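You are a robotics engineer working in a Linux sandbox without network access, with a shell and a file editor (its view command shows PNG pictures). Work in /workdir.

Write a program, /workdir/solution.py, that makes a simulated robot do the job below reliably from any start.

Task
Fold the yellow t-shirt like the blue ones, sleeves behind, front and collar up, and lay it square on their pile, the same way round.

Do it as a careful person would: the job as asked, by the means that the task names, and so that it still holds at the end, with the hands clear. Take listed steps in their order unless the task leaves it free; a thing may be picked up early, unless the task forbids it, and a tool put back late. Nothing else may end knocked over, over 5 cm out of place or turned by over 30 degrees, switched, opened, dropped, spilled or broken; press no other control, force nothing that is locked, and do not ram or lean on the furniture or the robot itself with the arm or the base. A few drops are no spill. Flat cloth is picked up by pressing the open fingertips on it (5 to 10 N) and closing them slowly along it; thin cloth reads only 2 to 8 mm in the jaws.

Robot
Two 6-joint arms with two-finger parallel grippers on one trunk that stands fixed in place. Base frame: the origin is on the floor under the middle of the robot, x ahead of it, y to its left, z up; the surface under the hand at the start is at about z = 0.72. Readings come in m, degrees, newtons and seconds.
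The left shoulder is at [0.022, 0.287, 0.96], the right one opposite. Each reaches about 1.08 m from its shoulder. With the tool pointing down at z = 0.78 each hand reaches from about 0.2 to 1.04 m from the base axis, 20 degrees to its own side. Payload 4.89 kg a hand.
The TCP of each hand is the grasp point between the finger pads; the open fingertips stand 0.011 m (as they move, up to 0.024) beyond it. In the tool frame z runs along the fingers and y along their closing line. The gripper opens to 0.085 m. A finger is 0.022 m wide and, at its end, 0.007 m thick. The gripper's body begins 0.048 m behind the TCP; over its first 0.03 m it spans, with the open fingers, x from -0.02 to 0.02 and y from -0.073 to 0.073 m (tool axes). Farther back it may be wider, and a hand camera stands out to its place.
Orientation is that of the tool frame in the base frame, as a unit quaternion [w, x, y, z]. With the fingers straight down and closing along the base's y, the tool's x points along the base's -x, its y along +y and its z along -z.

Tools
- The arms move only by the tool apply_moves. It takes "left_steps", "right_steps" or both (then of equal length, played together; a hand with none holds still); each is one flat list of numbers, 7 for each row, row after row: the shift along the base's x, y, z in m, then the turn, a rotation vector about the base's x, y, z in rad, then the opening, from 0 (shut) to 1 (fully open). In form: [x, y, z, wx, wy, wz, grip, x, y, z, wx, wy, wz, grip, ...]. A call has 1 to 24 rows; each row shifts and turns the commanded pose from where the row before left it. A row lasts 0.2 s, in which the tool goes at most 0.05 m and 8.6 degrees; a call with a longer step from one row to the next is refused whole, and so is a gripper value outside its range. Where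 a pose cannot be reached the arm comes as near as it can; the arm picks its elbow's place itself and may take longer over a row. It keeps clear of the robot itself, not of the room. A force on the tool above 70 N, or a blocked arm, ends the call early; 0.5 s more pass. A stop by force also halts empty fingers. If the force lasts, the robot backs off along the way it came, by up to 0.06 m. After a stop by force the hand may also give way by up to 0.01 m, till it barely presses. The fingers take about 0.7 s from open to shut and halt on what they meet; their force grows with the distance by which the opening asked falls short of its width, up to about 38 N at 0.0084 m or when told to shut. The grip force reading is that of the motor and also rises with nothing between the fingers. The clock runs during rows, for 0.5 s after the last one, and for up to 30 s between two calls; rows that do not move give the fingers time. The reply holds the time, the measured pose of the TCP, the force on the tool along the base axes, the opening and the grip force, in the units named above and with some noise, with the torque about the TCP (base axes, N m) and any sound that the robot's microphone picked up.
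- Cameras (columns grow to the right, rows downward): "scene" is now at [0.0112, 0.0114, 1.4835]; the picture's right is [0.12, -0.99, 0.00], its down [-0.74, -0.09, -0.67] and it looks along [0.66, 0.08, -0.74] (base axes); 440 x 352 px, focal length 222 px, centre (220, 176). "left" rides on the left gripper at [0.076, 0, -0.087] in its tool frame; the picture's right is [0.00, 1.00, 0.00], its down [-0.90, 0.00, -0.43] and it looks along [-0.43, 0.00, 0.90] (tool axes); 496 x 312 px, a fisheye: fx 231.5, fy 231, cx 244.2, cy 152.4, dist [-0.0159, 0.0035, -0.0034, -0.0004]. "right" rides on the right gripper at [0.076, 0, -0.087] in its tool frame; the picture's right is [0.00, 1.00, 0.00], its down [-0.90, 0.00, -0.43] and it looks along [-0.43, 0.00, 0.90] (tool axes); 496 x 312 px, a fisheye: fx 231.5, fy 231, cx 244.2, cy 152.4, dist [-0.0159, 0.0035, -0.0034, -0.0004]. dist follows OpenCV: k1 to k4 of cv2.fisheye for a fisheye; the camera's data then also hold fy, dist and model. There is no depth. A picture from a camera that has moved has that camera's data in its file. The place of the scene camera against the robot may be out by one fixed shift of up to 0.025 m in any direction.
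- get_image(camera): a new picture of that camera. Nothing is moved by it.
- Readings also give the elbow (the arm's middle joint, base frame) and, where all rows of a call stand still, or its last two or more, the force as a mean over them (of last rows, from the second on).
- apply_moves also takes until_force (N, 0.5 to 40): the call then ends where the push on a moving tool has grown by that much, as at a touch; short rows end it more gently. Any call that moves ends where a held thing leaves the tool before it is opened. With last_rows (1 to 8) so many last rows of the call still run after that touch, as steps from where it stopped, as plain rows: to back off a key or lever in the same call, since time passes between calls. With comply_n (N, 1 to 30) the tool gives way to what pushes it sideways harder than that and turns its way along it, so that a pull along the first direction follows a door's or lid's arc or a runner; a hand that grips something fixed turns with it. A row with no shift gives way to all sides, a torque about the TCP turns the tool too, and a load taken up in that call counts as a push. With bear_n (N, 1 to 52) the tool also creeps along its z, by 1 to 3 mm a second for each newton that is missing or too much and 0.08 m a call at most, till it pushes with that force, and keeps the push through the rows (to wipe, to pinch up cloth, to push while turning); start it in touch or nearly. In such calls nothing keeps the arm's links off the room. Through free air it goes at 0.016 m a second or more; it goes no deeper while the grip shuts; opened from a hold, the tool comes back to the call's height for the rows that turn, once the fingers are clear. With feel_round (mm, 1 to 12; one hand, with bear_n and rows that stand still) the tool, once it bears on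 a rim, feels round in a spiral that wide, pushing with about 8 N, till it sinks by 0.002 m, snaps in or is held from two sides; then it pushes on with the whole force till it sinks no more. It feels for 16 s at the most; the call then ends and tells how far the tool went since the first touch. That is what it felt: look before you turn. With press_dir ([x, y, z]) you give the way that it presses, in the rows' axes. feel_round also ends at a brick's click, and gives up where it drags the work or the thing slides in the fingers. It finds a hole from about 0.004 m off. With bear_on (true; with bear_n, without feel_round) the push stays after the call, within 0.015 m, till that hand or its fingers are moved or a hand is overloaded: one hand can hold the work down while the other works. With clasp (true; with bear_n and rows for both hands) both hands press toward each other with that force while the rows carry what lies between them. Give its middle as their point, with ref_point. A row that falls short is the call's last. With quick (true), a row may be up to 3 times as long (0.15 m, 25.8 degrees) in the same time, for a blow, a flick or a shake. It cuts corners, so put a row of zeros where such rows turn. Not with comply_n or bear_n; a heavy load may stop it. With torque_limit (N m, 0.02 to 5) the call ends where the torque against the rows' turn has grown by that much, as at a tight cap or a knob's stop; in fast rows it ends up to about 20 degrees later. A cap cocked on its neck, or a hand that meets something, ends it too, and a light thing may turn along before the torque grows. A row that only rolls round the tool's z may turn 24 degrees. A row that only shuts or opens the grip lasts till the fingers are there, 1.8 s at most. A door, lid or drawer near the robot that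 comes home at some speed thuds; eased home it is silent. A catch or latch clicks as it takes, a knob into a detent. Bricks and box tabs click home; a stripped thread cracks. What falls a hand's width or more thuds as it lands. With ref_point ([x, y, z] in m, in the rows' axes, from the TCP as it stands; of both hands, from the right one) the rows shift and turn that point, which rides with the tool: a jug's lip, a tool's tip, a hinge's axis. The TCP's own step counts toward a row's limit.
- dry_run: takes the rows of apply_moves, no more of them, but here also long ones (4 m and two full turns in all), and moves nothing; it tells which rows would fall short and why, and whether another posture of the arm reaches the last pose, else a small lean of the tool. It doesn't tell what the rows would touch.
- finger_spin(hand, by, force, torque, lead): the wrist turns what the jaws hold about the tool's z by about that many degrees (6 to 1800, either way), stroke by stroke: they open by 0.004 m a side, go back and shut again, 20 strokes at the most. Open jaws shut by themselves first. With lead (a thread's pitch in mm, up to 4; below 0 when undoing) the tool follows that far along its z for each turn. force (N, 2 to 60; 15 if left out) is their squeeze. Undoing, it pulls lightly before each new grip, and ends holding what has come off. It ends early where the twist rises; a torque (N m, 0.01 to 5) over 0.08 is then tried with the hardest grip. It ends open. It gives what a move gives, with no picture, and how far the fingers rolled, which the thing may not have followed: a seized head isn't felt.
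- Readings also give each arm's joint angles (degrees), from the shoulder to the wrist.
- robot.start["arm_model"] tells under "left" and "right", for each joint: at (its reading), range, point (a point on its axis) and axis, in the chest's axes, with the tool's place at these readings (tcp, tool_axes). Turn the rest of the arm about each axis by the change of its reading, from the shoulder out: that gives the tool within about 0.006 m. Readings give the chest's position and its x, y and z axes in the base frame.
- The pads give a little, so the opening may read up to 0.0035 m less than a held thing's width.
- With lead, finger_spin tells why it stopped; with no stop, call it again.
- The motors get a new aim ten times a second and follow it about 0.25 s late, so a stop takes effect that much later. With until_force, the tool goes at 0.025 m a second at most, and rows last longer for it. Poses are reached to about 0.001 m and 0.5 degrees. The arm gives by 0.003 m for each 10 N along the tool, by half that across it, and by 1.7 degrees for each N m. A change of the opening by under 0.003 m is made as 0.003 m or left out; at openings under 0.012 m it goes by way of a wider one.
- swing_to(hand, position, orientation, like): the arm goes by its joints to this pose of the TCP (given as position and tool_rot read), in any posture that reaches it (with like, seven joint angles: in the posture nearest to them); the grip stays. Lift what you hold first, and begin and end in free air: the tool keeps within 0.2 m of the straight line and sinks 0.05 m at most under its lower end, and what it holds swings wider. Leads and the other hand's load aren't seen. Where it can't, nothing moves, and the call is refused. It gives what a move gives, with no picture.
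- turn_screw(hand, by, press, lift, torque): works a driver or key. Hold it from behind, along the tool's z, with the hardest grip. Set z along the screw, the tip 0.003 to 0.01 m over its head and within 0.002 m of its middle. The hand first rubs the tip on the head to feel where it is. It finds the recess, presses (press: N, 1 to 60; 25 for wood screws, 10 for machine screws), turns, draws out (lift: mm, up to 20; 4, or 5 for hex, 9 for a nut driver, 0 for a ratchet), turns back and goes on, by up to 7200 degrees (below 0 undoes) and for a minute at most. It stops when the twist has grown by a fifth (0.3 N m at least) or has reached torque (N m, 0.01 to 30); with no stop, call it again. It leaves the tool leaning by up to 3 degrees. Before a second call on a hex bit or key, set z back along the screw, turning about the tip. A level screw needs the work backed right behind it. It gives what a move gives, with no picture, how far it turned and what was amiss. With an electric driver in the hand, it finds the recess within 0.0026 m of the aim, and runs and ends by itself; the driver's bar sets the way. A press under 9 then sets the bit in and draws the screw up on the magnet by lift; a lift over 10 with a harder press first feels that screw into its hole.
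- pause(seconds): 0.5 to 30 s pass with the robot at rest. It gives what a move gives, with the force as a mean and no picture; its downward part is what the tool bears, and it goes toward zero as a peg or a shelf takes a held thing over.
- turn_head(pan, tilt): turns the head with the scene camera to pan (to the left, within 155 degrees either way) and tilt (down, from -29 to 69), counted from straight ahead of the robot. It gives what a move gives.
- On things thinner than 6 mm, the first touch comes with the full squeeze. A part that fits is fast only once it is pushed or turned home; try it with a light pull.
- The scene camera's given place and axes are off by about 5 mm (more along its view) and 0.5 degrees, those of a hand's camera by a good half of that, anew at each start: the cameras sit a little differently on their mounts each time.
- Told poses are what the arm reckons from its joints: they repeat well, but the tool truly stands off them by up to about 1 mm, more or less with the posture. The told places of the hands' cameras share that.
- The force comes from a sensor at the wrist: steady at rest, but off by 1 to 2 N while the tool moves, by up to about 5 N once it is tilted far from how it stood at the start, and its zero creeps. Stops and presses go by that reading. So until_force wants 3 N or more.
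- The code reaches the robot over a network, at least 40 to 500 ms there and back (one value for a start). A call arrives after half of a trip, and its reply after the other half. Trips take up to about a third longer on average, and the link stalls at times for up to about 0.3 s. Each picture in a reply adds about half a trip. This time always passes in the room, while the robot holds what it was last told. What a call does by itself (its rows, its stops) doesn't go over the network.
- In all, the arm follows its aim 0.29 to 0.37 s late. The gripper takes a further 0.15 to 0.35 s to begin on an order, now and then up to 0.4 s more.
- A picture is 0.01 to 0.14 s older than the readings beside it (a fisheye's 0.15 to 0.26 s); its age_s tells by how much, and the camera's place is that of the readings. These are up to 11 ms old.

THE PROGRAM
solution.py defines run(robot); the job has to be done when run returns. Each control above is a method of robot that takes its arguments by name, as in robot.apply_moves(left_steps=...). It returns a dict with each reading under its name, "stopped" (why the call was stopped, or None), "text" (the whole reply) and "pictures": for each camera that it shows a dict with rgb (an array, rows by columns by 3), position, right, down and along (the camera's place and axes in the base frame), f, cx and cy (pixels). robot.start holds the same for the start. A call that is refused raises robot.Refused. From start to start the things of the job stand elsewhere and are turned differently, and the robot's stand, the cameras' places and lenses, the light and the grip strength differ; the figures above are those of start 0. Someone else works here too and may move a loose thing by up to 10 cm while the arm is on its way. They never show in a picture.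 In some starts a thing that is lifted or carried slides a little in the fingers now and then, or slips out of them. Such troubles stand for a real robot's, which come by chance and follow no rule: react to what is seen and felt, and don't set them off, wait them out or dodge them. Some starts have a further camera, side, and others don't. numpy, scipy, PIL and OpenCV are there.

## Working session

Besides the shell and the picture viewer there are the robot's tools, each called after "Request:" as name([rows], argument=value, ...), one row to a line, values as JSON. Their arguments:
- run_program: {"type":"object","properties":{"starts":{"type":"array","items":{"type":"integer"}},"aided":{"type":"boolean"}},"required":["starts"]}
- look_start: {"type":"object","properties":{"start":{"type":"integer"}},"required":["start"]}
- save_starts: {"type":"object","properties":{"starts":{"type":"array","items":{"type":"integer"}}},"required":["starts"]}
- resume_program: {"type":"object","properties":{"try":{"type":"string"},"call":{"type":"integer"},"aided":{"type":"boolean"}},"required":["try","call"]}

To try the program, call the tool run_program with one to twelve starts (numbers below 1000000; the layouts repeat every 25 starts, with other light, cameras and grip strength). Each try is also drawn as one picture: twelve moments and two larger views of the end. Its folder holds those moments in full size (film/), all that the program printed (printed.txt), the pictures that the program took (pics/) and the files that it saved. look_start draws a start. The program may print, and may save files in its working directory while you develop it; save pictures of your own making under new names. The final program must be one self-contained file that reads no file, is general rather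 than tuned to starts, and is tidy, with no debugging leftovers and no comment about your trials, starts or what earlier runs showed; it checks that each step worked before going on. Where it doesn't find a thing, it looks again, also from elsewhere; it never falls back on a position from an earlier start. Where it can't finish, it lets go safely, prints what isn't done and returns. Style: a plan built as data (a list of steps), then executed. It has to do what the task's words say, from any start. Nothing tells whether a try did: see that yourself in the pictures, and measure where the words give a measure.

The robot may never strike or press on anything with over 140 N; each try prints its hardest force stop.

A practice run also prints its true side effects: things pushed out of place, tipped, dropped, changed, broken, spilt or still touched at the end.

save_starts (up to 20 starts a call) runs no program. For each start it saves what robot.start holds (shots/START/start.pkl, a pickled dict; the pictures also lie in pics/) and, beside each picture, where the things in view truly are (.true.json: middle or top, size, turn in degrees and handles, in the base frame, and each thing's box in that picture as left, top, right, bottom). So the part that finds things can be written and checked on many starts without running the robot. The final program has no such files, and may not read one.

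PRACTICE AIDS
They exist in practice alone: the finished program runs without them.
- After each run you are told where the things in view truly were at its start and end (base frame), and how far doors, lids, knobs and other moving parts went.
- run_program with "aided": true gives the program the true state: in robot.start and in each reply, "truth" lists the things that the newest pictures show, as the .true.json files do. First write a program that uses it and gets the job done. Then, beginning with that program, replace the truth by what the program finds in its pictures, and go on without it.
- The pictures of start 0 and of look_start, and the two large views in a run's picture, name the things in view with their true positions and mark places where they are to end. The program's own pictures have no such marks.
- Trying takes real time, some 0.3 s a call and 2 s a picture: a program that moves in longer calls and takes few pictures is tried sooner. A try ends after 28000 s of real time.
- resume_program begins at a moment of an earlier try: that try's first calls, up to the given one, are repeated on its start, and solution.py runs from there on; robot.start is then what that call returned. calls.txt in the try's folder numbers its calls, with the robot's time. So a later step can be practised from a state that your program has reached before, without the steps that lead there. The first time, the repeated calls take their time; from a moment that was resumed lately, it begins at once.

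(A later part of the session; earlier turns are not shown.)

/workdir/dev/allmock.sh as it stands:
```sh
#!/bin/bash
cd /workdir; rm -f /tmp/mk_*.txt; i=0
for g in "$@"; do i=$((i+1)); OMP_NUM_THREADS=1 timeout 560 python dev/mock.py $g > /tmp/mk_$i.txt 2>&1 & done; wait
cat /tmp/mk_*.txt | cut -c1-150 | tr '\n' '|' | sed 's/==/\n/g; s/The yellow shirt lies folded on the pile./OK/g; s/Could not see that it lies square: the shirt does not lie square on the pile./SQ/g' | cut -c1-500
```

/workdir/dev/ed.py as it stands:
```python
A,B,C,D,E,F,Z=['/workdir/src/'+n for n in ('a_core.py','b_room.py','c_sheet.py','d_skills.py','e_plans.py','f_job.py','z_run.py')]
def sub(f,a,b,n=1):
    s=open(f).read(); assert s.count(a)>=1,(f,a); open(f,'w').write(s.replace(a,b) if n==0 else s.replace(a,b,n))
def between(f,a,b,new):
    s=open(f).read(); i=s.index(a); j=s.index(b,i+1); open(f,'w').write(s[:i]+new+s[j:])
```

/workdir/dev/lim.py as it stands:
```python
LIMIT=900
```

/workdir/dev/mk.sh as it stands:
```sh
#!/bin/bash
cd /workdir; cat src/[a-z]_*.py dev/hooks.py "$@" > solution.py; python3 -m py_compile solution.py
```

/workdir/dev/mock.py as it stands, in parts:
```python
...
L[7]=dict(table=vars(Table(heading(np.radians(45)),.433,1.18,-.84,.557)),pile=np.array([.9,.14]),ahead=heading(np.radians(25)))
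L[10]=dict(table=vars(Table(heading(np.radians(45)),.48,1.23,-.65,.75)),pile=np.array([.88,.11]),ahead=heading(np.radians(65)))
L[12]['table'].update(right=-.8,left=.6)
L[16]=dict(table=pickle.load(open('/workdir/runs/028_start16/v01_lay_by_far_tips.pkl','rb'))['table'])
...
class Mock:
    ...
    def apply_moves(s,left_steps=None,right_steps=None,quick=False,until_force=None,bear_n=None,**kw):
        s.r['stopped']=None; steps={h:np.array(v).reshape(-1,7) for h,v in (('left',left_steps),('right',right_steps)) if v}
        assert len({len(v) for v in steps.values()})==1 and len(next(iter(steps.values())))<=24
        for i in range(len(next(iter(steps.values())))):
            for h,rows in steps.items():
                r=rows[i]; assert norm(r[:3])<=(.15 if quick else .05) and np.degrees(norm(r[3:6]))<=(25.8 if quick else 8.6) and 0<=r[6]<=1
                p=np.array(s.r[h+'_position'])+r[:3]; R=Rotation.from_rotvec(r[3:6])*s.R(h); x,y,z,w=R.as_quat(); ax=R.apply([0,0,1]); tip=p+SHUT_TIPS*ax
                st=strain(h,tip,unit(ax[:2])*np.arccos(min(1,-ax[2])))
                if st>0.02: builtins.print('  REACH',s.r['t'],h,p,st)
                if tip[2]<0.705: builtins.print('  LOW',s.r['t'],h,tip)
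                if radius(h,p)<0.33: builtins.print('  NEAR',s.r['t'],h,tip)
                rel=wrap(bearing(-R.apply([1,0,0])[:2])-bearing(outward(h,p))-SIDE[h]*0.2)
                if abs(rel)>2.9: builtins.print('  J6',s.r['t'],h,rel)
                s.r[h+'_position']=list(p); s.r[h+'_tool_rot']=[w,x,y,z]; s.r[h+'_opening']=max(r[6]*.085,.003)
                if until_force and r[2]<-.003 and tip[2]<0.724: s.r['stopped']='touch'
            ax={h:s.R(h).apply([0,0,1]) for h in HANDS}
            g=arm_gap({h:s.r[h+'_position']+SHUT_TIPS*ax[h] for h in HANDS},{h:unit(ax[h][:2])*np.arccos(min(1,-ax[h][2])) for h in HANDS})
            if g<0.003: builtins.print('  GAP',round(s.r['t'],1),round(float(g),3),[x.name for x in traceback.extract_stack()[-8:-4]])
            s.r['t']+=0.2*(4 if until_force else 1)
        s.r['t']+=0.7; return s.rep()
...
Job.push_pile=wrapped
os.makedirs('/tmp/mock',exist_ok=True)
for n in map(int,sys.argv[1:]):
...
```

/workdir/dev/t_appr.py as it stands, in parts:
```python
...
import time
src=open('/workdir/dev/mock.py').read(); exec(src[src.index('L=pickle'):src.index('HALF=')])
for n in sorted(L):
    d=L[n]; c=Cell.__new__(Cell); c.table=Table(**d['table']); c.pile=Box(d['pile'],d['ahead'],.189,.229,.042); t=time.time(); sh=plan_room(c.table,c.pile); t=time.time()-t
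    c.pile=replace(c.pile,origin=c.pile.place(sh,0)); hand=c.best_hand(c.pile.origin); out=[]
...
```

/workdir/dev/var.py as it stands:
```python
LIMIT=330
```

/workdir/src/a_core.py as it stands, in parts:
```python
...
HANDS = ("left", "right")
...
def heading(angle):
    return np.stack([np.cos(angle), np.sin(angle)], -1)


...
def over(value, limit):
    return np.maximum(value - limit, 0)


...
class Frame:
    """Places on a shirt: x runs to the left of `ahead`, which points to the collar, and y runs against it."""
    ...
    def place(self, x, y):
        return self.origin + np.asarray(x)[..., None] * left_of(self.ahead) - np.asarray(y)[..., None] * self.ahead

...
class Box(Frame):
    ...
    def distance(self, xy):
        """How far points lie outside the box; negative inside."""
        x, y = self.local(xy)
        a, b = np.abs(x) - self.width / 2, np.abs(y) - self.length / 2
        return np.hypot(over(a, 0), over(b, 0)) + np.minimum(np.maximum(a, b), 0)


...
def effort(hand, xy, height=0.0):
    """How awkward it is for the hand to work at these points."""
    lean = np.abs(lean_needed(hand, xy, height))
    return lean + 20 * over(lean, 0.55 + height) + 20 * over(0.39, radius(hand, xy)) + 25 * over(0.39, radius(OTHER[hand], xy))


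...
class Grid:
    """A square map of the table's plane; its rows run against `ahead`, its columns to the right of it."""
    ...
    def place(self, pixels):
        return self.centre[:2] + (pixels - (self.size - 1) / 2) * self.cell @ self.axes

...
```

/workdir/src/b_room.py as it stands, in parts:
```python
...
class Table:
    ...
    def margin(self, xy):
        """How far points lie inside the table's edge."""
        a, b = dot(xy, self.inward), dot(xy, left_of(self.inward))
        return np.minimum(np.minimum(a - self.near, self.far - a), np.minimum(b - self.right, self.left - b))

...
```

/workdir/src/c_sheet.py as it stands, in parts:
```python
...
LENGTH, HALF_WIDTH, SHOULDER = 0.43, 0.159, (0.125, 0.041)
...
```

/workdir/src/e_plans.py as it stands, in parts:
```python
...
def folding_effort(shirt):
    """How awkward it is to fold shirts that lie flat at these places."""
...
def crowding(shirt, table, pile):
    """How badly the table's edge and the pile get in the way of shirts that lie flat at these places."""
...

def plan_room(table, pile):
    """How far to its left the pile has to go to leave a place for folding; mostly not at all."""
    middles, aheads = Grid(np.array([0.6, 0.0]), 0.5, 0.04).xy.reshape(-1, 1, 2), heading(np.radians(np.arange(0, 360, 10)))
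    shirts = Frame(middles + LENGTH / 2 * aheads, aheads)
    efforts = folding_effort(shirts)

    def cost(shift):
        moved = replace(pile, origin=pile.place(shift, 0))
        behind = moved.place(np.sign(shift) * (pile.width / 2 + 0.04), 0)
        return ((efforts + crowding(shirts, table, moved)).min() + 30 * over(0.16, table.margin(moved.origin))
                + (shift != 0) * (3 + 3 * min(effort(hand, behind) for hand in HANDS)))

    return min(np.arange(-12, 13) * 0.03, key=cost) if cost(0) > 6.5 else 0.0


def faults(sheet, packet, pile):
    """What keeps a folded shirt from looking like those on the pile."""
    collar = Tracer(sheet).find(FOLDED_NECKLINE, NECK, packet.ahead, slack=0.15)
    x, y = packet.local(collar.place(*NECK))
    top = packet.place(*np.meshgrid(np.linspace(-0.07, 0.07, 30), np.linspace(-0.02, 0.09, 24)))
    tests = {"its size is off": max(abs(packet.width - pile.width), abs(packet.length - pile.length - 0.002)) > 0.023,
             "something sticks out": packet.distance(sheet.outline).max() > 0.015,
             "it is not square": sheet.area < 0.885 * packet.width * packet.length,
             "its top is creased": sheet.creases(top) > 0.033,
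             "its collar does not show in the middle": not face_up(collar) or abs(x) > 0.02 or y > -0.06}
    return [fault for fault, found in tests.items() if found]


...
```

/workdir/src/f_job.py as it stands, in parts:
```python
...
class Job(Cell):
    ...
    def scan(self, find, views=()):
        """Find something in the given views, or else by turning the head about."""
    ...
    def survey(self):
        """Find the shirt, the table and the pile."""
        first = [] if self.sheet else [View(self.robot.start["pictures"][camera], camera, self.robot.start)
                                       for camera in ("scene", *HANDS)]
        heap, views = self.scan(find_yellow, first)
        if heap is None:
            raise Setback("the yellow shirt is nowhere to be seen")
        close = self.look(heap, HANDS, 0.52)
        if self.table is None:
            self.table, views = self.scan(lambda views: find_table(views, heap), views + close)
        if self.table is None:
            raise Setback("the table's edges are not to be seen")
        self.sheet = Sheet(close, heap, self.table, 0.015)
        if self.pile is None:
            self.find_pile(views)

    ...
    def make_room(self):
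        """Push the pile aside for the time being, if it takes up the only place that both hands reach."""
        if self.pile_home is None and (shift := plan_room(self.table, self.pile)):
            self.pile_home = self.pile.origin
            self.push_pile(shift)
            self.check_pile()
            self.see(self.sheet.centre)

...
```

```bash
cd /workdir && python3 - <<'EOF'
exec(open('dev/ed.py').read())
between(E,'def plan_room','def faults(','''def plan_room(table, pile, sheet):
    """How far to its left the pile has to go to leave a place for folding; mostly not at all."""
    middles, aheads = Grid(np.array([0.6, 0.0]), 0.5, 0.025).xy.reshape(-1, 1, 2), heading(np.radians(np.arange(0, 360, 10)))
    middles = middles[table.margin(middles[:, 0]) > 0.12]
    shirts = Frame(middles + LENGTH / 2 * aheads, aheads)
    efforts = folding_effort(shirts)

    def cost(shift):
        moved = replace(pile, origin=pile.place(shift, 0))
        swept = replace(pile, origin=pile.place(shift / 2, 0), width=pile.width + abs(shift))
        beyond = moved.place(np.sign(shift) * (pile.width / 2 + 0.04), 0)
        bother = (4.5 + 3 * min(effort(hand, beyond) for hand in HANDS) + 60 * over(0.16, table.margin(moved.origin))
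                  + 200 * over(0.01, swept.distance(sheet.points).min()))
        return (efforts + crowding(shirts, table, moved)).min() + (shift != 0) * bother

    return min(np.arange(-9, 10) * 0.04, key=cost)


''')
sub(F,'plan_room(self.table, self.pile)','plan_room(self.table, self.pile, self.sheet)')
M='/workdir/dev/mock.py'
sub(M,"update(right=-.8,left=.6)","update(right=-.756,left=.639)")
sub(M,".48,1.23,-.65,.75",".48,1.23,-.854,.561")
sub('/workdir/dev/t_appr.py','sh=plan_room(c.table,c.pile)','sh=plan_room(c.table,c.pile,type("S",(),dict(points=d.get("heap",np.array([.5,.2]))+.1*heading(np.arange(7.))))) if n in(3,7,9,10,11,12,16,21) else 0')
EOF
python3 dev/t_appr.py | grep -E "^(3|7|9|10|11|12|16|21) "; dev/mk.sh dev/lim.py; dev/allmock.sh "12 10" "11 21 0"
```

```text
3 r sh 0.00 1.0s s-1 i0.04 c0.40 tip[-0.138 -0.139] veer  -5 r0.90 mid0.99 res 0.7[60 64 53 28  2] | s-1 i0.00 c0.51
7 l sh 0.00 0.5s s-1 i0.04 c-0.20 tip[-0.056 -0.174] veer  -0 r0.88 mid0.89 res 0.0[20 20 20 21 23] | s-1 i0.00 c0.12
9 r sh 0.00 0.3s s-1 i0.04 c-0.20 tip[-0.056 -0.174] veer  -0 r0.62 mid0.73 res 0.0[20 20 20 21 23] | s 1 i0.04 c-0.1
10 l sh 0.00 0.8s s-1 i0.04 c-0.10 tip[-0.085 -0.164] veer  -5 r0.90 mid0.93 res 0.2[39 37 30 19  4] | s-1 i0.00 c0.13
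11 r sh 0.00 1.2s s-1 i0.00 c0.76 tip[-0.138 -0.077] veer  -5 r0.90 mid1.01 res 0.7[75 90 71 30  9] | s-1 i0.04 c0.88
12 l sh -0.28 0.4s s-1 i0.04 c0.32 tip[-0.138 -0.139] veer  -5 r0.90 mid0.96 res 0.7[60 64 53 28  2] | s-1 i0.00 c0.40
16 r sh 0.00 0.4s s-1 i0.04 c-0.20 tip[-0.056 -0.174] veer  -0 r0.60 mid0.72 res 0.0[20 20 20 21 23] | s 1 i0.04 c-0.0
21 r sh 0.00 0.9s s-1 i0.00 c0.70 tip[-0.138 -0.077] veer  -0 r0.88 mid1.01 res 1.4[75 79 65 32  4] | s-1 i0.04 c0.83

 start 12|  GAP 85.7 -0.002 ['wrapped', 'lay_by_end', 'wrapped', 'hoist']|  GAP 85.9 -0.02 ['wrapped', 'lay_by_end', 'wrapped', 'hoist']|  GAP 86.1 -0.037 ['wrapped', 'lay_by_end', 'wrapped', 'hoist']|  GAP 87.0 -0.041 ['wrapped', 'lay_by_end', 'wrapped', 'lay_down']|  GAP 87.2 -0.036 ['wrapped', 'lay_by_end', 'wrapped', 'lay_down']|  GAP 87.4 -0.027 ['wrapped', 'lay_by_end', 'wrapped', 'lay_down']|  GAP 108.2 -0.013 ['wrapped', 'lay_by_end', 'wrapped', 'hoist']|  GAP 108.4 -0.037 ['wrapped', 'l
 start 10|Could not find the shirt and the pile: the pile of blue shirts is not to be seen.|Could not find the shirt and the pile: the pile of blue shirts is not to be seen.|Could not find the shirt and the pile: the pile of blue shirts is not to be seen.|Could not find the shirt and the pile: the pile of blue shirts is not to be seen.|Could not find the shirt and the pile: the pile of blue shirts is not to be seen.|Could not find the shirt and the pile: the pile of blue shirts is not to be seen
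 start 11|  LOW 190.39999999999876 right [0.817 0.044 0.705]|  LOW 191.89999999999876 right [0.814 0.042 0.705]|  LOW 192.09999999999874 right [0.811 0.04  0.705]|  LOW 192.29999999999873 right [0.808 0.039 0.705]|  LOW 192.49999999999872 right [0.805 0.037 0.705]|  LOW 192.6999999999987 right [0.802 0.035 0.705]|  LOW 192.8999999999987 right [0.799 0.033 0.705]|  LOW 193.0999999999987 right [0.796 0.031 0.705]|  LOW 193.29999999999868 right [0.792 0.029 0.705]|  LOW 193.49999999999866 right [0.
 start 21|  LOW 174.3999999999992 right [ 0.638 -0.01   0.705]|  LOW 175.8999999999992 right [ 0.654 -0.031  0.705]|  LOW 176.0999999999992 right [ 0.67  -0.052  0.705]|  LOW 176.2999999999992 right [ 0.685 -0.074  0.705]|  LOW 176.49999999999918 right [ 0.701 -0.095  0.705]|  LOW 176.69999999999916 right [ 0.717 -0.116  0.705]|  LOW 176.89999999999915 right [ 0.733 -0.138  0.705]|  LOW 177.09999999999914 right [ 0.749 -0.159  0.705]|  LOW 177.29999999999913 right [ 0.765 -0.18   0.705]|  LOW 17
 start 0|  LOW 167.69999999999945 right [0.835 0.014 0.705]|  LOW 169.19999999999945 right [0.831 0.016 0.705]|  LOW 169.39999999999944 right [0.827 0.018 0.705]|  LOW 169.59999999999943 right [0.823 0.02  0.705]|  LOW 169.79999999999941 right [0.819 0.021 0.705]|  LOW 169.9999999999994 right [0.815 0.023 0.705]|  LOW 170.1999999999994 right [0.811 0.025 0.705]|  LOW 170.39999999999938 right [0.806 0.027 0.705]|  LOW 170.59999999999937 right [0.802 0.028 0.705]|  LOW 170.79999999999936 right [0.
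```

```bash
cd /workdir && sed -i 's/if tip\[2\]<0.705:/if tip[2]<0.70:/' dev/mock.py; grep -E "^(>|<|SETB|PILE|PRINT)" /tmp/mock/12/log.txt | grep -v "< find M" | cut -c1-220 | head -50; head -20 /tmp/mock/10/log.txt | cut -c1-200; tail -3 /tmp/mk_2.txt;  grep -v LOW /tmp/mk_2.txt
```

```text
> [0 0s] survey 
< find_table Table(inward=[0.703 0.711] near=0.480 far=1.235 right=-0.571 left=0.529)
PILE B([0.764 0.301],29.0,0.190x0.232,h0.042) []
> [7 8s] make_room 
< plan_room 0.000
> [7 8s] spread_out 
< shoulders_free False
< flat_shirt None
> [7 8s] lay_by_far_tips 0 
> [7 8s] trail [0.487 0.447] 0.420 
> [7 8s] pinch {left:Grip(edge=[0.503 0.324] inward=[-0.218  0.976] bite=0.035 rake=0.070 top=0.040 outside=0.012 turn=0.000 force=4.500)} 
> [10 15s] hoist Lay(end=[0.537 0.263] way=[ 0.309 -0.951] run=0.470 hang=0.420 offsets={left:0.000} splay=0.000 cost=0.017) 
> [15 28s] trail [0.537 0.263] 0.470 
> [15 28s] pinch {left:Grip(edge=[0.363 0.667] inward=[ 0.657 -0.754] bite=0.035 rake=0.070 top=0.020 outside=0.012 turn=0.000 force=4.500)} 
> [18 35s] hoist Lay(end=[0.562 0.788] way=[0.208 0.978] run=0.526 hang=0.470 offsets={left:0.000} splay=0.000 cost=0.502) 
> [22 48s] pinch {right:Grip(edge=[0.519 0.346] inward=[-0.398  0.917] bite=0.035 rake=0.070 top=0.020 outside=0.012 turn=0.000 force=4.500)} 
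> [25 54s] hoist Lay(end=[0.662 0.463] way=[1. 0.] run=0.273 hang=0.310 offsets={left:0.202 right:-0.202} splay=0. cost=3.870) 
< pull_taut Lay(end=[0.662 0.463] way=[1. 0.] run=0.273 hang=0.310 offsets={left:0.247 right:-0.247} splay=0. cost=3.870)
< shoulders_free True
< flat_shirt None
> [31 74s] lay_by_end {left:Grip(edge=[0.702 0.542] inward=[-0.491 -0.871] bite=0.030 rake=0.070 top=0.015 outside=0.012 turn=0.000 force=4.500) right:Grip(edge=[0.546 0.265] inward=[0.491 0.871] bite=0.030 rake=0.070 to
> [31 74s] pinch {left:Grip(edge=[0.702 0.542] inward=[-0.491 -0.871] bite=0.030 rake=0.070 top=0.015 outside=0.012 turn=0.095 force=4.500) right:Grip(edge=[0.546 0.265] inward=[0.491 0.871] bite=0.030 rake=0.070 top=0.0
> [35 83s] hoist Lay(end=[0.713 0.413] way=[ 0.914 -0.407] run=0.352 hang=0.400 offsets={left:0.142 right:-0.142} splay=0.36 cost=20.002) 
< shoulders_free True
< flat_shirt F([0.347 0.576],155.8)
> [40 95s] lay_by_end {left:Grip(edge=[0.781 0.555] inward=[-0.41  -0.912] bite=0.030 rake=0.070 top=0.015 outside=0.012 turn=0.000 force=4.500) right:Grip(edge=[0.651 0.265] inward=[0.41  0.912] bite=0.030 rake=0.070 to
> [40 95s] pinch {left:Grip(edge=[0.781 0.555] inward=[-0.41  -0.912] bite=0.030 rake=0.070 top=0.015 outside=0.012 turn=0.003 force=4.500) right:Grip(edge=[0.651 0.265] inward=[0.41  0.912] bite=0.030 rake=0.070 top=0.0
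> [44 105s] hoist Lay(end=[0.713 0.413] way=[ 0.914 -0.407] run=0.352 hang=0.400 offsets={left:0.142 right:-0.142} splay=0.36 cost=19.999) 
< shoulders_free True
< flat_shirt F([0.347 0.576],155.8)
> [49 117s] lay_by_far_tips 1 
> [49 117s] trail [0.685 0.624] 0.470 
> [49 117s] pinch {left:Grip(edge=[0.372 0.308] inward=[0.102 0.995] bite=0.035 rake=0.070 top=0.020 outside=0.012 turn=0.000 force=4.500)} 
> [52 124s] hoist Lay(end=[0.562 0.788] way=[0.208 0.978] run=0.526 hang=0.470 offsets={left:0.000} splay=0.000 cost=0.494) 
> [56 136s] pinch {right:Grip(edge=[0.519 0.346] inward=[-0.398  0.917] bite=0.035 rake=0.070 top=0.020 outside=0.012 turn=0.000 force=4.500)} 
> [59 142s] hoist Lay(end=[0.662 0.463] way=[1. 0.] run=0.273 hang=0.310 offsets={left:0.202 right:-0.202} splay=0. cost=3.870) 
< pull_taut Lay(end=[0.662 0.463] way=[1. 0.] run=0.273 hang=0.310 offsets={left:0.247 right:-0.247} splay=0. cost=3.870)
< shoulders_free True
< flat_shirt None
> [65 163s] lay_by_end {left:Grip(edge=[0.541 0.662] inward=[ 0.509 -0.861] bite=0.030 rake=0.070 top=0.015 outside=0.012 turn=0.000 force=4.500) right:Grip(edge=[0.703 0.388] inward=[-0.509  0.861] bite=0.030 rake=0.070
> [65 163s] pinch {left:Grip(edge=[0.541 0.662] inward=[ 0.509 -0.861] bite=0.030 rake=0.070 top=0.015 outside=0.012 turn=-0.952 force=4.500) right:Grip(edge=[0.703 0.388] inward=[-0.509  0.861] bite=0.030 rake=0.070 top
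> [69 170s] hoist Lay(end=[0.713 0.413] way=[ 0.914 -0.407] run=0.352 hang=0.400 offsets={left:0.142 right:-0.142} splay=0.36 cost=20.004) 
< shoulders_free True
< flat_shirt F([0.347 0.576],155.8)
> [74 183s] lay_by_end {left:Grip(edge=[0.781 0.555] inward=[-0.41  -0.912] bite=0.030 rake=0.070 top=0.015 outside=0.012 turn=0.000 force=4.500) right:Grip(edge=[0.651 0.265] inward=[0.41  0.912] bite=0.030 rake=0.070 t
> [74 183s] pinch {left:Grip(edge=[0.781 0.555] inward=[-0.41  -0.912] bite=0.030 rake=0.070 top=0.015 outside=0.012 turn=0.003 force=4.500) right:Grip(edge=[0.651 0.265] inward=[0.41  0.912] bite=0.030 rake=0.070 top=0.
> [78 193s] hoist Lay(end=[0.713 0.413] way=[ 0.914 -0.407] run=0.352 hang=0.400 offsets={left:0.142 right:-0.142} splay=0.36 cost=19.999) 
< shoulders_free True
< flat_shirt F([0.347 0.576],155.8)
> [83 205s] lay_by_far_tips 2 
> [0 0s] survey 
  1 1.9 survey/look/travel/travel l[0.62  0.504 1.143] F[0. 0. 0.] o85.0 r[0.604 0.206 1.171] F[0. 0. 0.] o85.0 
  2 pic left
  3 pic right
< find_table Table(inward=[0.709 0.705] near=0.477 far=1.252 right=-0.428 left=0.577)
  4 2.5 survey/find_pile/scan 
  5 pic scene
  6 2.8 survey/find_pile/scan 
  7 pic scene
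  8 3.1 survey/find_pile/scan 
  9 pic scene
  10 3.4 survey/find_pile/scan 
  11 pic scene
  12 3.7 survey/find_pile/scan 
  13 pic scene
SETBACK ('the pile of blue shirts is not to be seen',) ['run:1995', 'run:1897', 'wrapped:1952', 'survey:1562', 'find_pile:1572']
PRINT Could not find the shirt and the pile: the pile of blue shirts is not to be seen.
> [13 4s] survey 
  14 4.0 survey/scan 
  15 pic scene
The yellow shirt lies folded on the pile.
t 248 calls 113
cpu 14
== start 11
Could not see that it lies square: the shirt does not lie square on the pile.
The yellow shirt lies folded on the pile.
t 264 calls 121
cpu 15
== start 21
Could not see that it lies square: the shirt does not lie square on the pile.
The yellow shirt lies folded on the pile.
t 247 calls 112
cpu 13
== start 0
Could not see that it lies square: the shirt does not lie square on the pile.
The yellow shirt lies folded on the pile.
t 248 calls 113
cpu 14
```

```bash
cd /workdir && python3 - <<'EOF'
exec(open('dev/ed.py').read())
sub(F,'''        if self.table is None:
            self.table, views = self.scan(''','''        if self.pile is None:
            self.table, views = self.scan(''')
sub('/workdir/dev/mock.py',"os.makedirs('/tmp/mock',exist_ok=True)","find_table=lambda *a:SPY[0]._r.table\nos.makedirs('/tmp/mock',exist_ok=True)")
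EOF
dev/mk.sh dev/lim.py; dev/allmock.sh "12 10 3" "7 9 16"; grep -E "^(>|<|SETB|PILE|PRINT)" /tmp/mock/12/log.txt | grep -v "< find M" | cut -c1-160 | head -70
```

```text
 start 12|SQ|OK|t 299 calls 138|cpu 16|
 start 10|SQ|OK|t 252 calls 117|cpu 13|
 start 3|SQ|OK|t 259 calls 120|cpu 15|
 start 7|SQ|OK|t 252 calls 117|cpu 13|
 start 9|SQ|  NEAR 232.19999999999737 right [ 0.153 -0.729  0.797]|  NEAR 232.39999999999736 right [ 0.168 -0.71   0.797]|  NEAR 232.59999999999735 right [ 0.185 -0.693  0.797]|  NEAR 232.79999999999734 right [ 0.203 -0.678  0.797]|  NEAR 232.99999999999733 right [ 0.223 -0.664  0.797]|  NEAR 233.19999999999732 right [ 0.244 -0.654  0.797]|  NEAR 233.3999999999973 right [ 0.266 -0.646  0.794]|  NEAR 233.5999999999973 right [ 0.29  -0.641  0.785]|OK|t 267 calls 120|cpu 11|
 start 16|  NEAR 214.39999999999776 right [ 0.064 -0.749  0.79 ]|  NEAR 214.59999999999775 right [ 0.062 -0.746  0.826]|  NEAR 214.79999999999774 right [ 0.06  -0.744  0.861]|SQ|  NEAR 225.69999999999732 right [ 0.161 -0.706  0.854]|  NEAR 225.8999999999973 right [ 0.161 -0.706  0.854]|  NEAR 226.0999999999973 right [ 0.161 -0.706  0.824]|  NEAR 226.29999999999728 right [ 0.161 -0.706  0.794]|  NEAR 227.19999999999726 right [ 0.161 -0.706  0.775]|  NEAR 227.99999999999727 right [ 0.161 -0.706  0
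> [0 0s] survey 
PILE B([0.764 0.301],29.0,0.190x0.232,h0.042) []
> [7 8s] make_room 
< plan_room -0.240
> [7 8s] push_pile -0.240 
PILE B([0.88  0.091],29.1,0.190x0.232,h0.042) []
> [14 23s] spread_out 
< shoulders_free False
< flat_shirt None
> [14 23s] lay_by_far_tips 0 
> [14 23s] trail [0.488 0.447] 0.420 
> [14 23s] pinch {left:Grip(edge=[0.606 0.482] inward=[-0.985 -0.175] bite=0.035 rake=0.070 top=0.040 outside=0.012 turn=0.000 force=4.500)} 
> [17 31s] hoist Lay(end=[0.562 0.263] way=[ 0.407 -0.914] run=0.470 hang=0.420 offsets={left:0.000} splay=0.000 cost=0.004) 
> [22 44s] trail [0.562 0.263] 0.470 
> [22 44s] pinch {left:Grip(edge=[0.432 0.684] inward=[-0.239 -0.971] bite=0.035 rake=0.070 top=0.020 outside=0.012 turn=0.000 force=4.500)} 
> [25 52s] hoist Lay(end=[0.688 0.688] way=[0.208 0.978] run=0.526 hang=0.470 offsets={left:0.000} splay=0.000 cost=0.218) 
> [30 68s] pinch {right:Grip(edge=[0.54  0.268] inward=[0.804 0.595] bite=0.035 rake=0.070 top=0.020 outside=0.012 turn=0.000 force=4.500)} 
> [33 75s] hoist Lay(end=[0.762 0.463] way=[0.978 0.208] run=0.347 hang=0.310 offsets={left:0.203 right:-0.203} splay=0. cost=1.330) 
< pull_taut Lay(end=[0.762 0.463] way=[0.978 0.208] run=0.347 hang=0.310 offsets={left:0.248 right:-0.248} splay=0. cost=1.330)
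< shoulders_free True
< flat_shirt None
> [39 95s] lay_by_end {left:Grip(edge=[0.557 0.592] inward=[ 0.94  -0.342] bite=0.030 rake=0.070 top=0.015 outside=0.012 turn=0.000 force=4.500) right:Grip(edge
> [39 95s] pinch {left:Grip(edge=[0.557 0.592] inward=[ 0.94  -0.342] bite=0.030 rake=0.070 top=0.015 outside=0.012 turn=0.140 force=4.500) right:Grip(edge=[0.4
> [43 104s] hoist Lay(end=[0.812 0.312] way=[ 0.978 -0.208] run=0.402 hang=0.359 offsets={left:0.127 right:-0.127} splay=0. cost=5.590) 
< shoulders_free True
< flat_shirt F([0.881 0.299],-11.7)
> [48 116s] lay_by_end {left:Grip(edge=[0.487 0.516] inward=[ 0.979 -0.203] bite=0.030 rake=0.070 top=0.015 outside=0.012 turn=0.000 force=4.500) right:Grip(edg
> [48 116s] pinch {left:Grip(edge=[0.487 0.516] inward=[ 0.979 -0.203] bite=0.030 rake=0.070 top=0.015 outside=0.012 turn=-0.003 force=4.500) right:Grip(edge=[0
> [52 125s] hoist Lay(end=[0.787 0.338] way=[ 0.978 -0.208] run=0.400 hang=0.400 offsets={left:0.135 right:-0.135} splay=0. cost=8.891) 
< shoulders_free True
< flat_shirt F([0.395 0.417],168.8)
> [57 137s] fold_side 1 True 
> [57 137s] pinch {left:Grip(edge=[0.477 0.163] inward=[0.195 0.981] bite=0.026 rake=0.070 top=0.015 outside=0.012 turn=0.000 force=4.500) right:Grip(edge=[0.75
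> [61 145s] fold_over {left:Throw(target=[0.518 0.373] height=0.012 wipe=0.035) right:Throw(target=[0.776 0.31 ] height=0.012 wipe=0.015)} 0.220 
> [65 151s] fold_side -1 False 
> [65 151s] pinch {left:Grip(edge=[0.798 0.499] inward=[-0.217 -0.976] bite=0.020 rake=0.070 top=0.015 outside=0.012 turn=0.000 force=4.500)} 
> [68 158s] fold_over {left:Throw(target=[0.77  0.369] height=0.012 wipe=0.015)} 0.220 
> [72 165s] pinch {left:Grip(edge=[0.543 0.48 ] inward=[-0.217 -0.976] bite=0.026 rake=0.070 top=0.015 outside=0.012 turn=0.000 force=4.500)} 
> [75 172s] fold_over {left:Throw(target=[0.545 0.488] height=0.019 wipe=0.035)} 0.220 
> [79 178s] fold_hem 
> [79 178s] pinch {left:Grip(edge=[0.829 0.397] inward=[-0.98   0.197] bite=0.035 rake=0.070 top=0.025 outside=0.012 turn=0.000 force=4.500) right:Grip(edge=[0.
> [83 187s] fold_over {left:Throw(target=[0.478 0.47 ] height=0.025 wipe=0.035) right:Throw(target=[0.453 0.345] height=0.025 wipe=0.035)} 0.340 
> [87 194s] turn_over 
> [87 194s] pinch {left:Grip(edge=[0.616 0.445] inward=[-0.98  0.2 ] bite=0.035 rake=0.100 top=0.035 outside=0.012 turn=-0.001 force=4.500) right:Grip(edge=[0.5
> [91 204s] hoist Lay(end=[0.487 0.363] way=[-0.978  0.208] run=0.224 hang=0.200 offsets={left:-0.070 right:0.070} splay=0.24 cost=0.201) 
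> [95 215s] line_up 
< faults []
PILE B([0.88  0.091],29.0,0.190x0.231,h0.042) []
< plan_approach [B([1.095 0.268],29.0,0.188x0.230,h0.000) 1.393]
< plan_approach [B([1.124 0.358],89.0,0.188x0.230,h0.000) 4.622]
< plan_approach [B([1.013 0.393],34.0,0.188x0.230,h0.000) 0.223]
< plan_approach [B([0.99 0.43],34.0,0.188x0.230,h0.000) 0.314]
> [97 218s] slide left [0.531 0.385] [[[0.828 0.392] 0.804] [[0.96  0.395] 0.804]] 
< faults []
> [102 229s] draw_onto_pile 
> [102 229s] pinch {left:Grip(edge=[0.947 0.281] inward=[0.512 0.859] bite=0.040 rake=0.120 top=0.030 outside=0.012 turn=-0.088 force=4.500)} 
> [106 239s] check_stack 
< faults []
SETBACK ('the shirt does not lie square on the pile',) ['<module>:101', 'run:1995', 'run:1897', 'wrapped:1952', 'check_stack:1846']
PRINT Could not see that it lies square: the shirt does not lie square on the pile.
> [111 244s] draw_off_pile 
< plan_retreat [_ B([0.613 0.221],-14.5,0.188x0.229,h0.000)]
> [113 247s] pinch {left:Grip(edge=[0.723 0.074] inward=[1.   0.02] bite=0.040 rake=0.120 top=0.030 outside=0.012 turn=-0.960 force=4.500)} 
PILE B([0.88  0.091],28.9,0.190x0.232,h0.042) []
> [121 264s] line_up 
< faults []
PILE B([0.88  0.091],29.0,0.189x0.231,h0.042) []
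< plan_approach [B([1.094 0.269],29.0,0.188x0.230,h0.000) 1.387]
< plan_approach [B([1.123 0.358],89.0,0.188x0.230,h0.000) 4.613]
< plan_approach [B([1.034 0.377],34.0,0.188x0.230,h0.000) 0.357]
```

```bash
cd /workdir && echo "LIMIT=420" > dev/var.py && dev/mk.sh dev/var.py
```

```text
(no output)
```

Request:
run_program(starts=[37,61,46,53,41,59,50,38,45,47,44,49], aided=true)

```text
start 37: the program ran to its end; ended at 421 s after 181 calls; force stops 0; side effects: tee pile was pushed out of place; child tee is still touched; picture: runs/041_start37/film.png
truly, at the start (base frame, m): yellow t-shirt middle [0.491, 0.451, 0.745], its own corners (two of the hem, then the upper outer ends) [[0.466, 0.389, 0.722], [0.513, 0.44, 0.747], [0.408, 0.462, 0.721], [0.553, 0.402, 0.721]], the middle of its top edge [0.451, 0.545, 0.721], 21% lying open
truly, at the end (base frame, m): yellow t-shirt middle [0.459, 0.384, 0.989], its own corners (two of the hem, then the upper outer ends) [[0.498, 0.112, 1.069], [0.495, 0.349, 0.896], [0.446, 0.64, 1.078], [0.439, 0.267, 0.803]], the middle of its top edge [0.443, 0.511, 0.888], 24% lying open
Could not fold the second sleeve behind: the side did not fold straight.
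time limit
t 421 calls 181

start 61: the program ran to its end; ended at 204 s after 92 calls; force stops 0; side effects: none; picture: runs/041_start61/film.png
truly, at the start (base frame, m): yellow t-shirt middle [0.74, 0.071, 0.745], its own corners (two of the hem, then the upper outer ends) [[0.673, 0.082, 0.722], [0.734, 0.047, 0.747], [0.732, 0.154, 0.721], [0.705, -0.001, 0.721]], the middle of its top edge [0.822, 0.129, 0.721], 20% lying open; folded blue t-shirt middle [0.875, -0.227, 0.751], turned -66.0 degrees; folded blue t-shirt middle [0.872, -0.225, 0.73], turned -69.0 degrees
truly, at the end (base frame, m): yellow t-shirt middle [0.871, -0.233, 0.773], its own corners (two of the hem, then the upper outer ends) [[0.956, -0.108, 0.775], [0.974, -0.225, 0.772], [0.869, -0.172, 0.772], [0.878, -0.277, 0.77]], the middle of its top edge [0.97, -0.194, 0.78], 29% lying open; folded blue t-shirt middle [0.872, -0.229, 0.751], turned -68.0 degrees; folded blue t-shirt middle [0.872, -0.225, 0.73], turned -69.0 degrees
The yellow shirt lies folded on the pile.
t 204 calls 92

start 46: the program ran to its end; ended at 279 s after 112 calls; force stops 0; side effects: none; picture: runs/041_start46/film.png
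truly, at the start (base frame, m): yellow t-shirt middle [0.849, -0.228, 0.745], its own corners (two of the hem, then the upper outer ends) [[0.783, -0.238, 0.722], [0.851, -0.253, 0.747], [0.816, -0.151, 0.721], [0.839, -0.307, 0.721]], the middle of its top edge [0.909, -0.146, 0.721], 21% lying open
truly, at the end (base frame, m): yellow t-shirt middle [0.799, -0.66, 0.773], its own corners (two of the hem, then the upper outer ends) [[0.914, -0.656, 0.765], [0.853, -0.733, 0.77], [0.813, -0.71, 0.787], [0.837, -0.66, 0.775]], the middle of its top edge [0.906, -0.709, 0.763], 30% lying open; folded blue t-shirt middle [0.799, -0.661, 0.751], turned -113.0 degrees; folded blue t-shirt middle [0.797, -0.652, 0.73], turned -115.0 degrees
The yellow shirt lies folded on the pile.
t 278 calls 112

start 53: the program ran to its end; ended at 421 s after 158 calls; force stops 0; side effects: child tee is still touched; picture: runs/041_start53/film.png
truly, at the start (base frame, m): yellow t-shirt middle [0.8, -0.09, 0.745], its own corners (two of the hem, then the upper outer ends) [[0.735, -0.106, 0.722], [0.805, -0.114, 0.747], [0.761, -0.016, 0.721], [0.797, -0.17, 0.721]], the middle of its top edge [0.853, -0.003, 0.721], 21% lying open; folded blue t-shirt middle [0.873, -0.352, 0.751], turned -59.0 degrees; folded blue t-shirt middle [0.868, -0.353, 0.73], turned -62.0 degrees
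truly, at the end (base frame, m): yellow t-shirt middle [0.799, 0.021, 0.724], its own corners (two of the hem, then the upper outer ends) [[0.944, 0.167, 0.734], [0.959, -0.147, 0.74], [0.684, -0.208, 0.723], [0.711, 0.253, 0.724]], the middle of its top edge [0.6, 0.03, 0.724], 89% lying open; folded blue t-shirt middle [0.868, -0.353, 0.73], turned -62.0 degrees; folded blue t-shirt middle [0.873, -0.352, 0.751], turned -59.0 degrees
time limit
t 421 calls 158

start 41: the program ran to its end; ended at 263 s after 109 calls; force stops 0; side effects: none; picture: runs/041_start41/film.png
truly, at the start (base frame, m): yellow t-shirt middle [0.429, -0.513, 0.745], its own corners (two of the hem, then the upper outer ends) [[0.366, -0.49, 0.722], [0.419, -0.536, 0.747], [0.437, -0.43, 0.721], [0.382, -0.577, 0.721]], the middle of its top edge [0.521, -0.471, 0.721], 21% lying open
truly, at the end (base frame, m): yellow t-shirt middle [0.142, -0.83, 0.774], its own corners (two of the hem, then the upper outer ends) [[0.183, -0.915, 0.772], [0.149, -0.92, 0.768], [0.157, -0.881, 0.779], [0.226, -0.857, 0.771]], the middle of its top edge [0.159, -0.95, 0.763], 28% lying open; folded blue t-shirt middle [0.142, -0.838, 0.751], turned -165.0 degrees; folded blue t-shirt middle [0.147, -0.831, 0.73], turned -167.0 degrees
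The yellow shirt lies folded on the pile.
t 262 calls 109

start 59: the program ran to its end; ended at 423 s after 163 calls; force stops 0; side effects: none; picture: runs/041_start59/film.png
truly, at the start (base frame, m): yellow t-shirt middle [0.36, -0.562, 0.745], its own corners (two of the hem, then the upper outer ends) [[0.313, -0.514, 0.722], [0.341, -0.578, 0.747], [0.403, -0.491, 0.721], [0.289, -0.599, 0.721]], the middle of its top edge [0.461, -0.564, 0.721], 21% lying open
truly, at the end (base frame, m): yellow t-shirt middle [0.743, -0.249, 0.725], its own corners (two of the hem, then the upper outer ends) [[0.603, -0.487, 0.736], [0.496, -0.218, 0.722], [0.741, 0.01, 0.726], [0.879, -0.356, 0.721]], the middle of its top edge [0.914, -0.163, 0.722], 90% lying open
Could not line it up beside the pile: the shirt is not folded neatly: its top is creased.
time limit
t 422 calls 163

start 50: the program ran to its end; ended at 236 s after 94 calls; force stops 0; side effects: none; picture: runs/041_start50/film.png
truly, at the start (base frame, m): yellow t-shirt middle [0.673, -0.036, 0.745], its own corners (two of the hem, then the upper outer ends) [[0.608, -0.018, 0.722], [0.665, -0.059, 0.747], [0.674, 0.048, 0.721], [0.631, -0.104, 0.721]], the middle of its top edge [0.761, 0.014, 0.721], 21% lying open; folded blue t-shirt middle [0.777, -0.356, 0.751], turned -111.0 degrees; folded blue t-shirt middle [0.776, -0.349, 0.73], turned -114.0 degrees
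truly, at the end (base frame, m): yellow t-shirt middle [0.774, -0.35, 0.774], its own corners (two of the hem, then the upper outer ends) [[0.877, -0.327, 0.766], [0.822, -0.409, 0.768], [0.84, -0.341, 0.772], [0.801, -0.396, 0.771]], the middle of its top edge [0.887, -0.408, 0.757], 31% lying open; folded blue t-shirt middle [0.776, -0.357, 0.751], turned -111.0 degrees; folded blue t-shirt middle [0.776, -0.349, 0.73], turned -114.0 degrees
The yellow shirt lies folded on the pile.
t 235 calls 94

start 38: the program ran to its end; ended at 205 s after 86 calls; force stops 0; side effects: none; picture: runs/041_start38/film.png
truly, at the start (base frame, m): yellow t-shirt middle [0.69, -0.151, 0.745], its own corners (two of the hem, then the upper outer ends) [[0.624, -0.136, 0.722], [0.682, -0.175, 0.747], [0.688, -0.068, 0.721], [0.65, -0.221, 0.721]], the middle of its top edge [0.776, -0.098, 0.721], 21% lying open; folded blue t-shirt middle [0.716, -0.639, 0.751], turned -60.0 degrees; folded blue t-shirt middle [0.711, -0.641, 0.73], turned -62.0 degrees
truly, at the end (base frame, m): yellow t-shirt middle [0.704, -0.643, 0.774], its own corners (two of the hem, then the upper outer ends) [[0.765, -0.563, 0.766], [0.788, -0.631, 0.765], [0.729, -0.58, 0.775], [0.74, -0.651, 0.767]], the middle of its top edge [0.812, -0.579, 0.763], 28% lying open; folded blue t-shirt middle [0.715, -0.639, 0.751], turned -60.0 degrees; folded blue t-shirt middle [0.711, -0.641, 0.73], turned -62.0 degrees
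The yellow shirt lies folded on the pile.
t 205 calls 86

start 45: the program ran to its end; ended at 216 s after 93 calls; force stops 0; side effects: none; picture: runs/041_start45/film.png
truly, at the start (base frame, m): yellow t-shirt middle [0.786, -0.217, 0.745], its own corners (two of the hem, then the upper outer ends) [[0.719, -0.219, 0.722], [0.785, -0.242, 0.747], [0.762, -0.137, 0.721], [0.766, -0.294, 0.721]], the middle of its top edge [0.855, -0.143, 0.721], 21% lying open; folded blue t-shirt middle [0.793, -0.619, 0.751], turned -103.0 degrees; folded blue t-shirt middle [0.791, -0.618, 0.73], turned -106.0 degrees
truly, at the end (base frame, m): yellow t-shirt middle [0.785, -0.61, 0.774], its own corners (two of the hem, then the upper outer ends) [[0.904, -0.587, 0.766], [0.86, -0.667, 0.771], [0.787, -0.573, 0.774], [0.809, -0.663, 0.77]], the middle of its top edge [0.899, -0.635, 0.763], 28% lying open; folded blue t-shirt middle [0.792, -0.619, 0.751], turned -103.0 degrees; folded blue t-shirt middle [0.791, -0.618, 0.73], turned -106.0 degrees
The yellow shirt lies folded on the pile.
t 216 calls 93

start 47: the program ran to its end; ended at 421 s after 180 calls; force stops 0; side effects: child tee is still touched; picture: runs/041_start47/film.png
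truly, at the start (base frame, m): yellow t-shirt middle [0.714, -0.09, 0.745], its own corners (two of the hem, then the upper outer ends) [[0.649, -0.072, 0.722], [0.706, -0.113, 0.747], [0.715, -0.006, 0.721], [0.672, -0.158, 0.721]], the middle of its top edge [0.802, -0.04, 0.721], 21% lying open; folded blue t-shirt middle [0.842, -0.456, 0.751], turned -78.0 degrees; folded blue t-shirt middle [0.841, -0.447, 0.73], turned -80.0 degrees
truly, at the end (base frame, m): yellow t-shirt middle [0.676, -0.011, 0.736], its own corners (two of the hem, then the upper outer ends) [[0.76, 0.036, 0.722], [0.733, -0.045, 0.723], [0.748, -0.025, 0.721], [0.673, 0.003, 0.734]], the middle of its top edge [0.798, 0.018, 0.722], 28% lying open
Could not line it up beside the pile: the shirt is not folded neatly: its collar does not show in the middle.
time limit
t 421 calls 180

start 44: the program ran to its end; ended at 271 s after 110 calls; force stops 0; side effects: none; picture: runs/041_start44/film.png
truly, at the start (base frame, m): yellow t-shirt middle [0.726, -0.189, 0.745], its own corners (two of the hem, then the upper outer ends) [[0.659, -0.198, 0.722], [0.727, -0.214, 0.747], [0.696, -0.112, 0.721], [0.713, -0.268, 0.721]], the middle of its top edge [0.789, -0.11, 0.721], 20% lying open; folded blue t-shirt middle [0.704, -0.576, 0.751], turned -114.0 degrees; folded blue t-shirt middle [0.702, -0.567, 0.73], turned -116.0 degrees
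truly, at the end (base frame, m): yellow t-shirt middle [0.699, -0.57, 0.774], its own corners (two of the hem, then the upper outer ends) [[0.783, -0.554, 0.768], [0.763, -0.636, 0.774], [0.747, -0.598, 0.77], [0.76, -0.585, 0.774]], the middle of its top edge [0.809, -0.633, 0.758], 31% lying open; folded blue t-shirt middle [0.702, -0.576, 0.751], turned -114.0 degrees; folded blue t-shirt middle [0.702, -0.567, 0.73], turned -116.0 degrees
The yellow shirt lies folded on the pile.
t 270 calls 110

start 49: the program ran to its end; ended at 228 s after 92 calls; force stops 0; side effects: none; picture: runs/041_start49/film.png
truly, at the start (base frame, m): yellow t-shirt middle [0.795, -0.113, 0.745], its own corners (two of the hem, then the upper outer ends) [[0.728, -0.112, 0.722], [0.792, -0.138, 0.747], [0.776, -0.032, 0.721], [0.77, -0.19, 0.721]], the middle of its top edge [0.868, -0.044, 0.721], 21% lying open; folded blue t-shirt middle [0.727, -0.466, 0.751], turned -74.0 degrees; folded blue t-shirt middle [0.725, -0.458, 0.73], turned -76.0 degrees
truly, at the end (base frame, m): yellow t-shirt middle [0.712, -0.466, 0.774], its own corners (two of the hem, then the upper outer ends) [[0.796, -0.378, 0.768], [0.808, -0.46, 0.768], [0.699, -0.434, 0.773], [0.752, -0.464, 0.766]], the middle of its top edge [0.834, -0.45, 0.763], 29% lying open; folded blue t-shirt middle [0.726, -0.466, 0.751], turned -74.0 degrees; folded blue t-shirt middle [0.725, -0.458, 0.73], turned -76.0 degrees
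The yellow shirt lies folded on the pile.
t 228 calls 92
```

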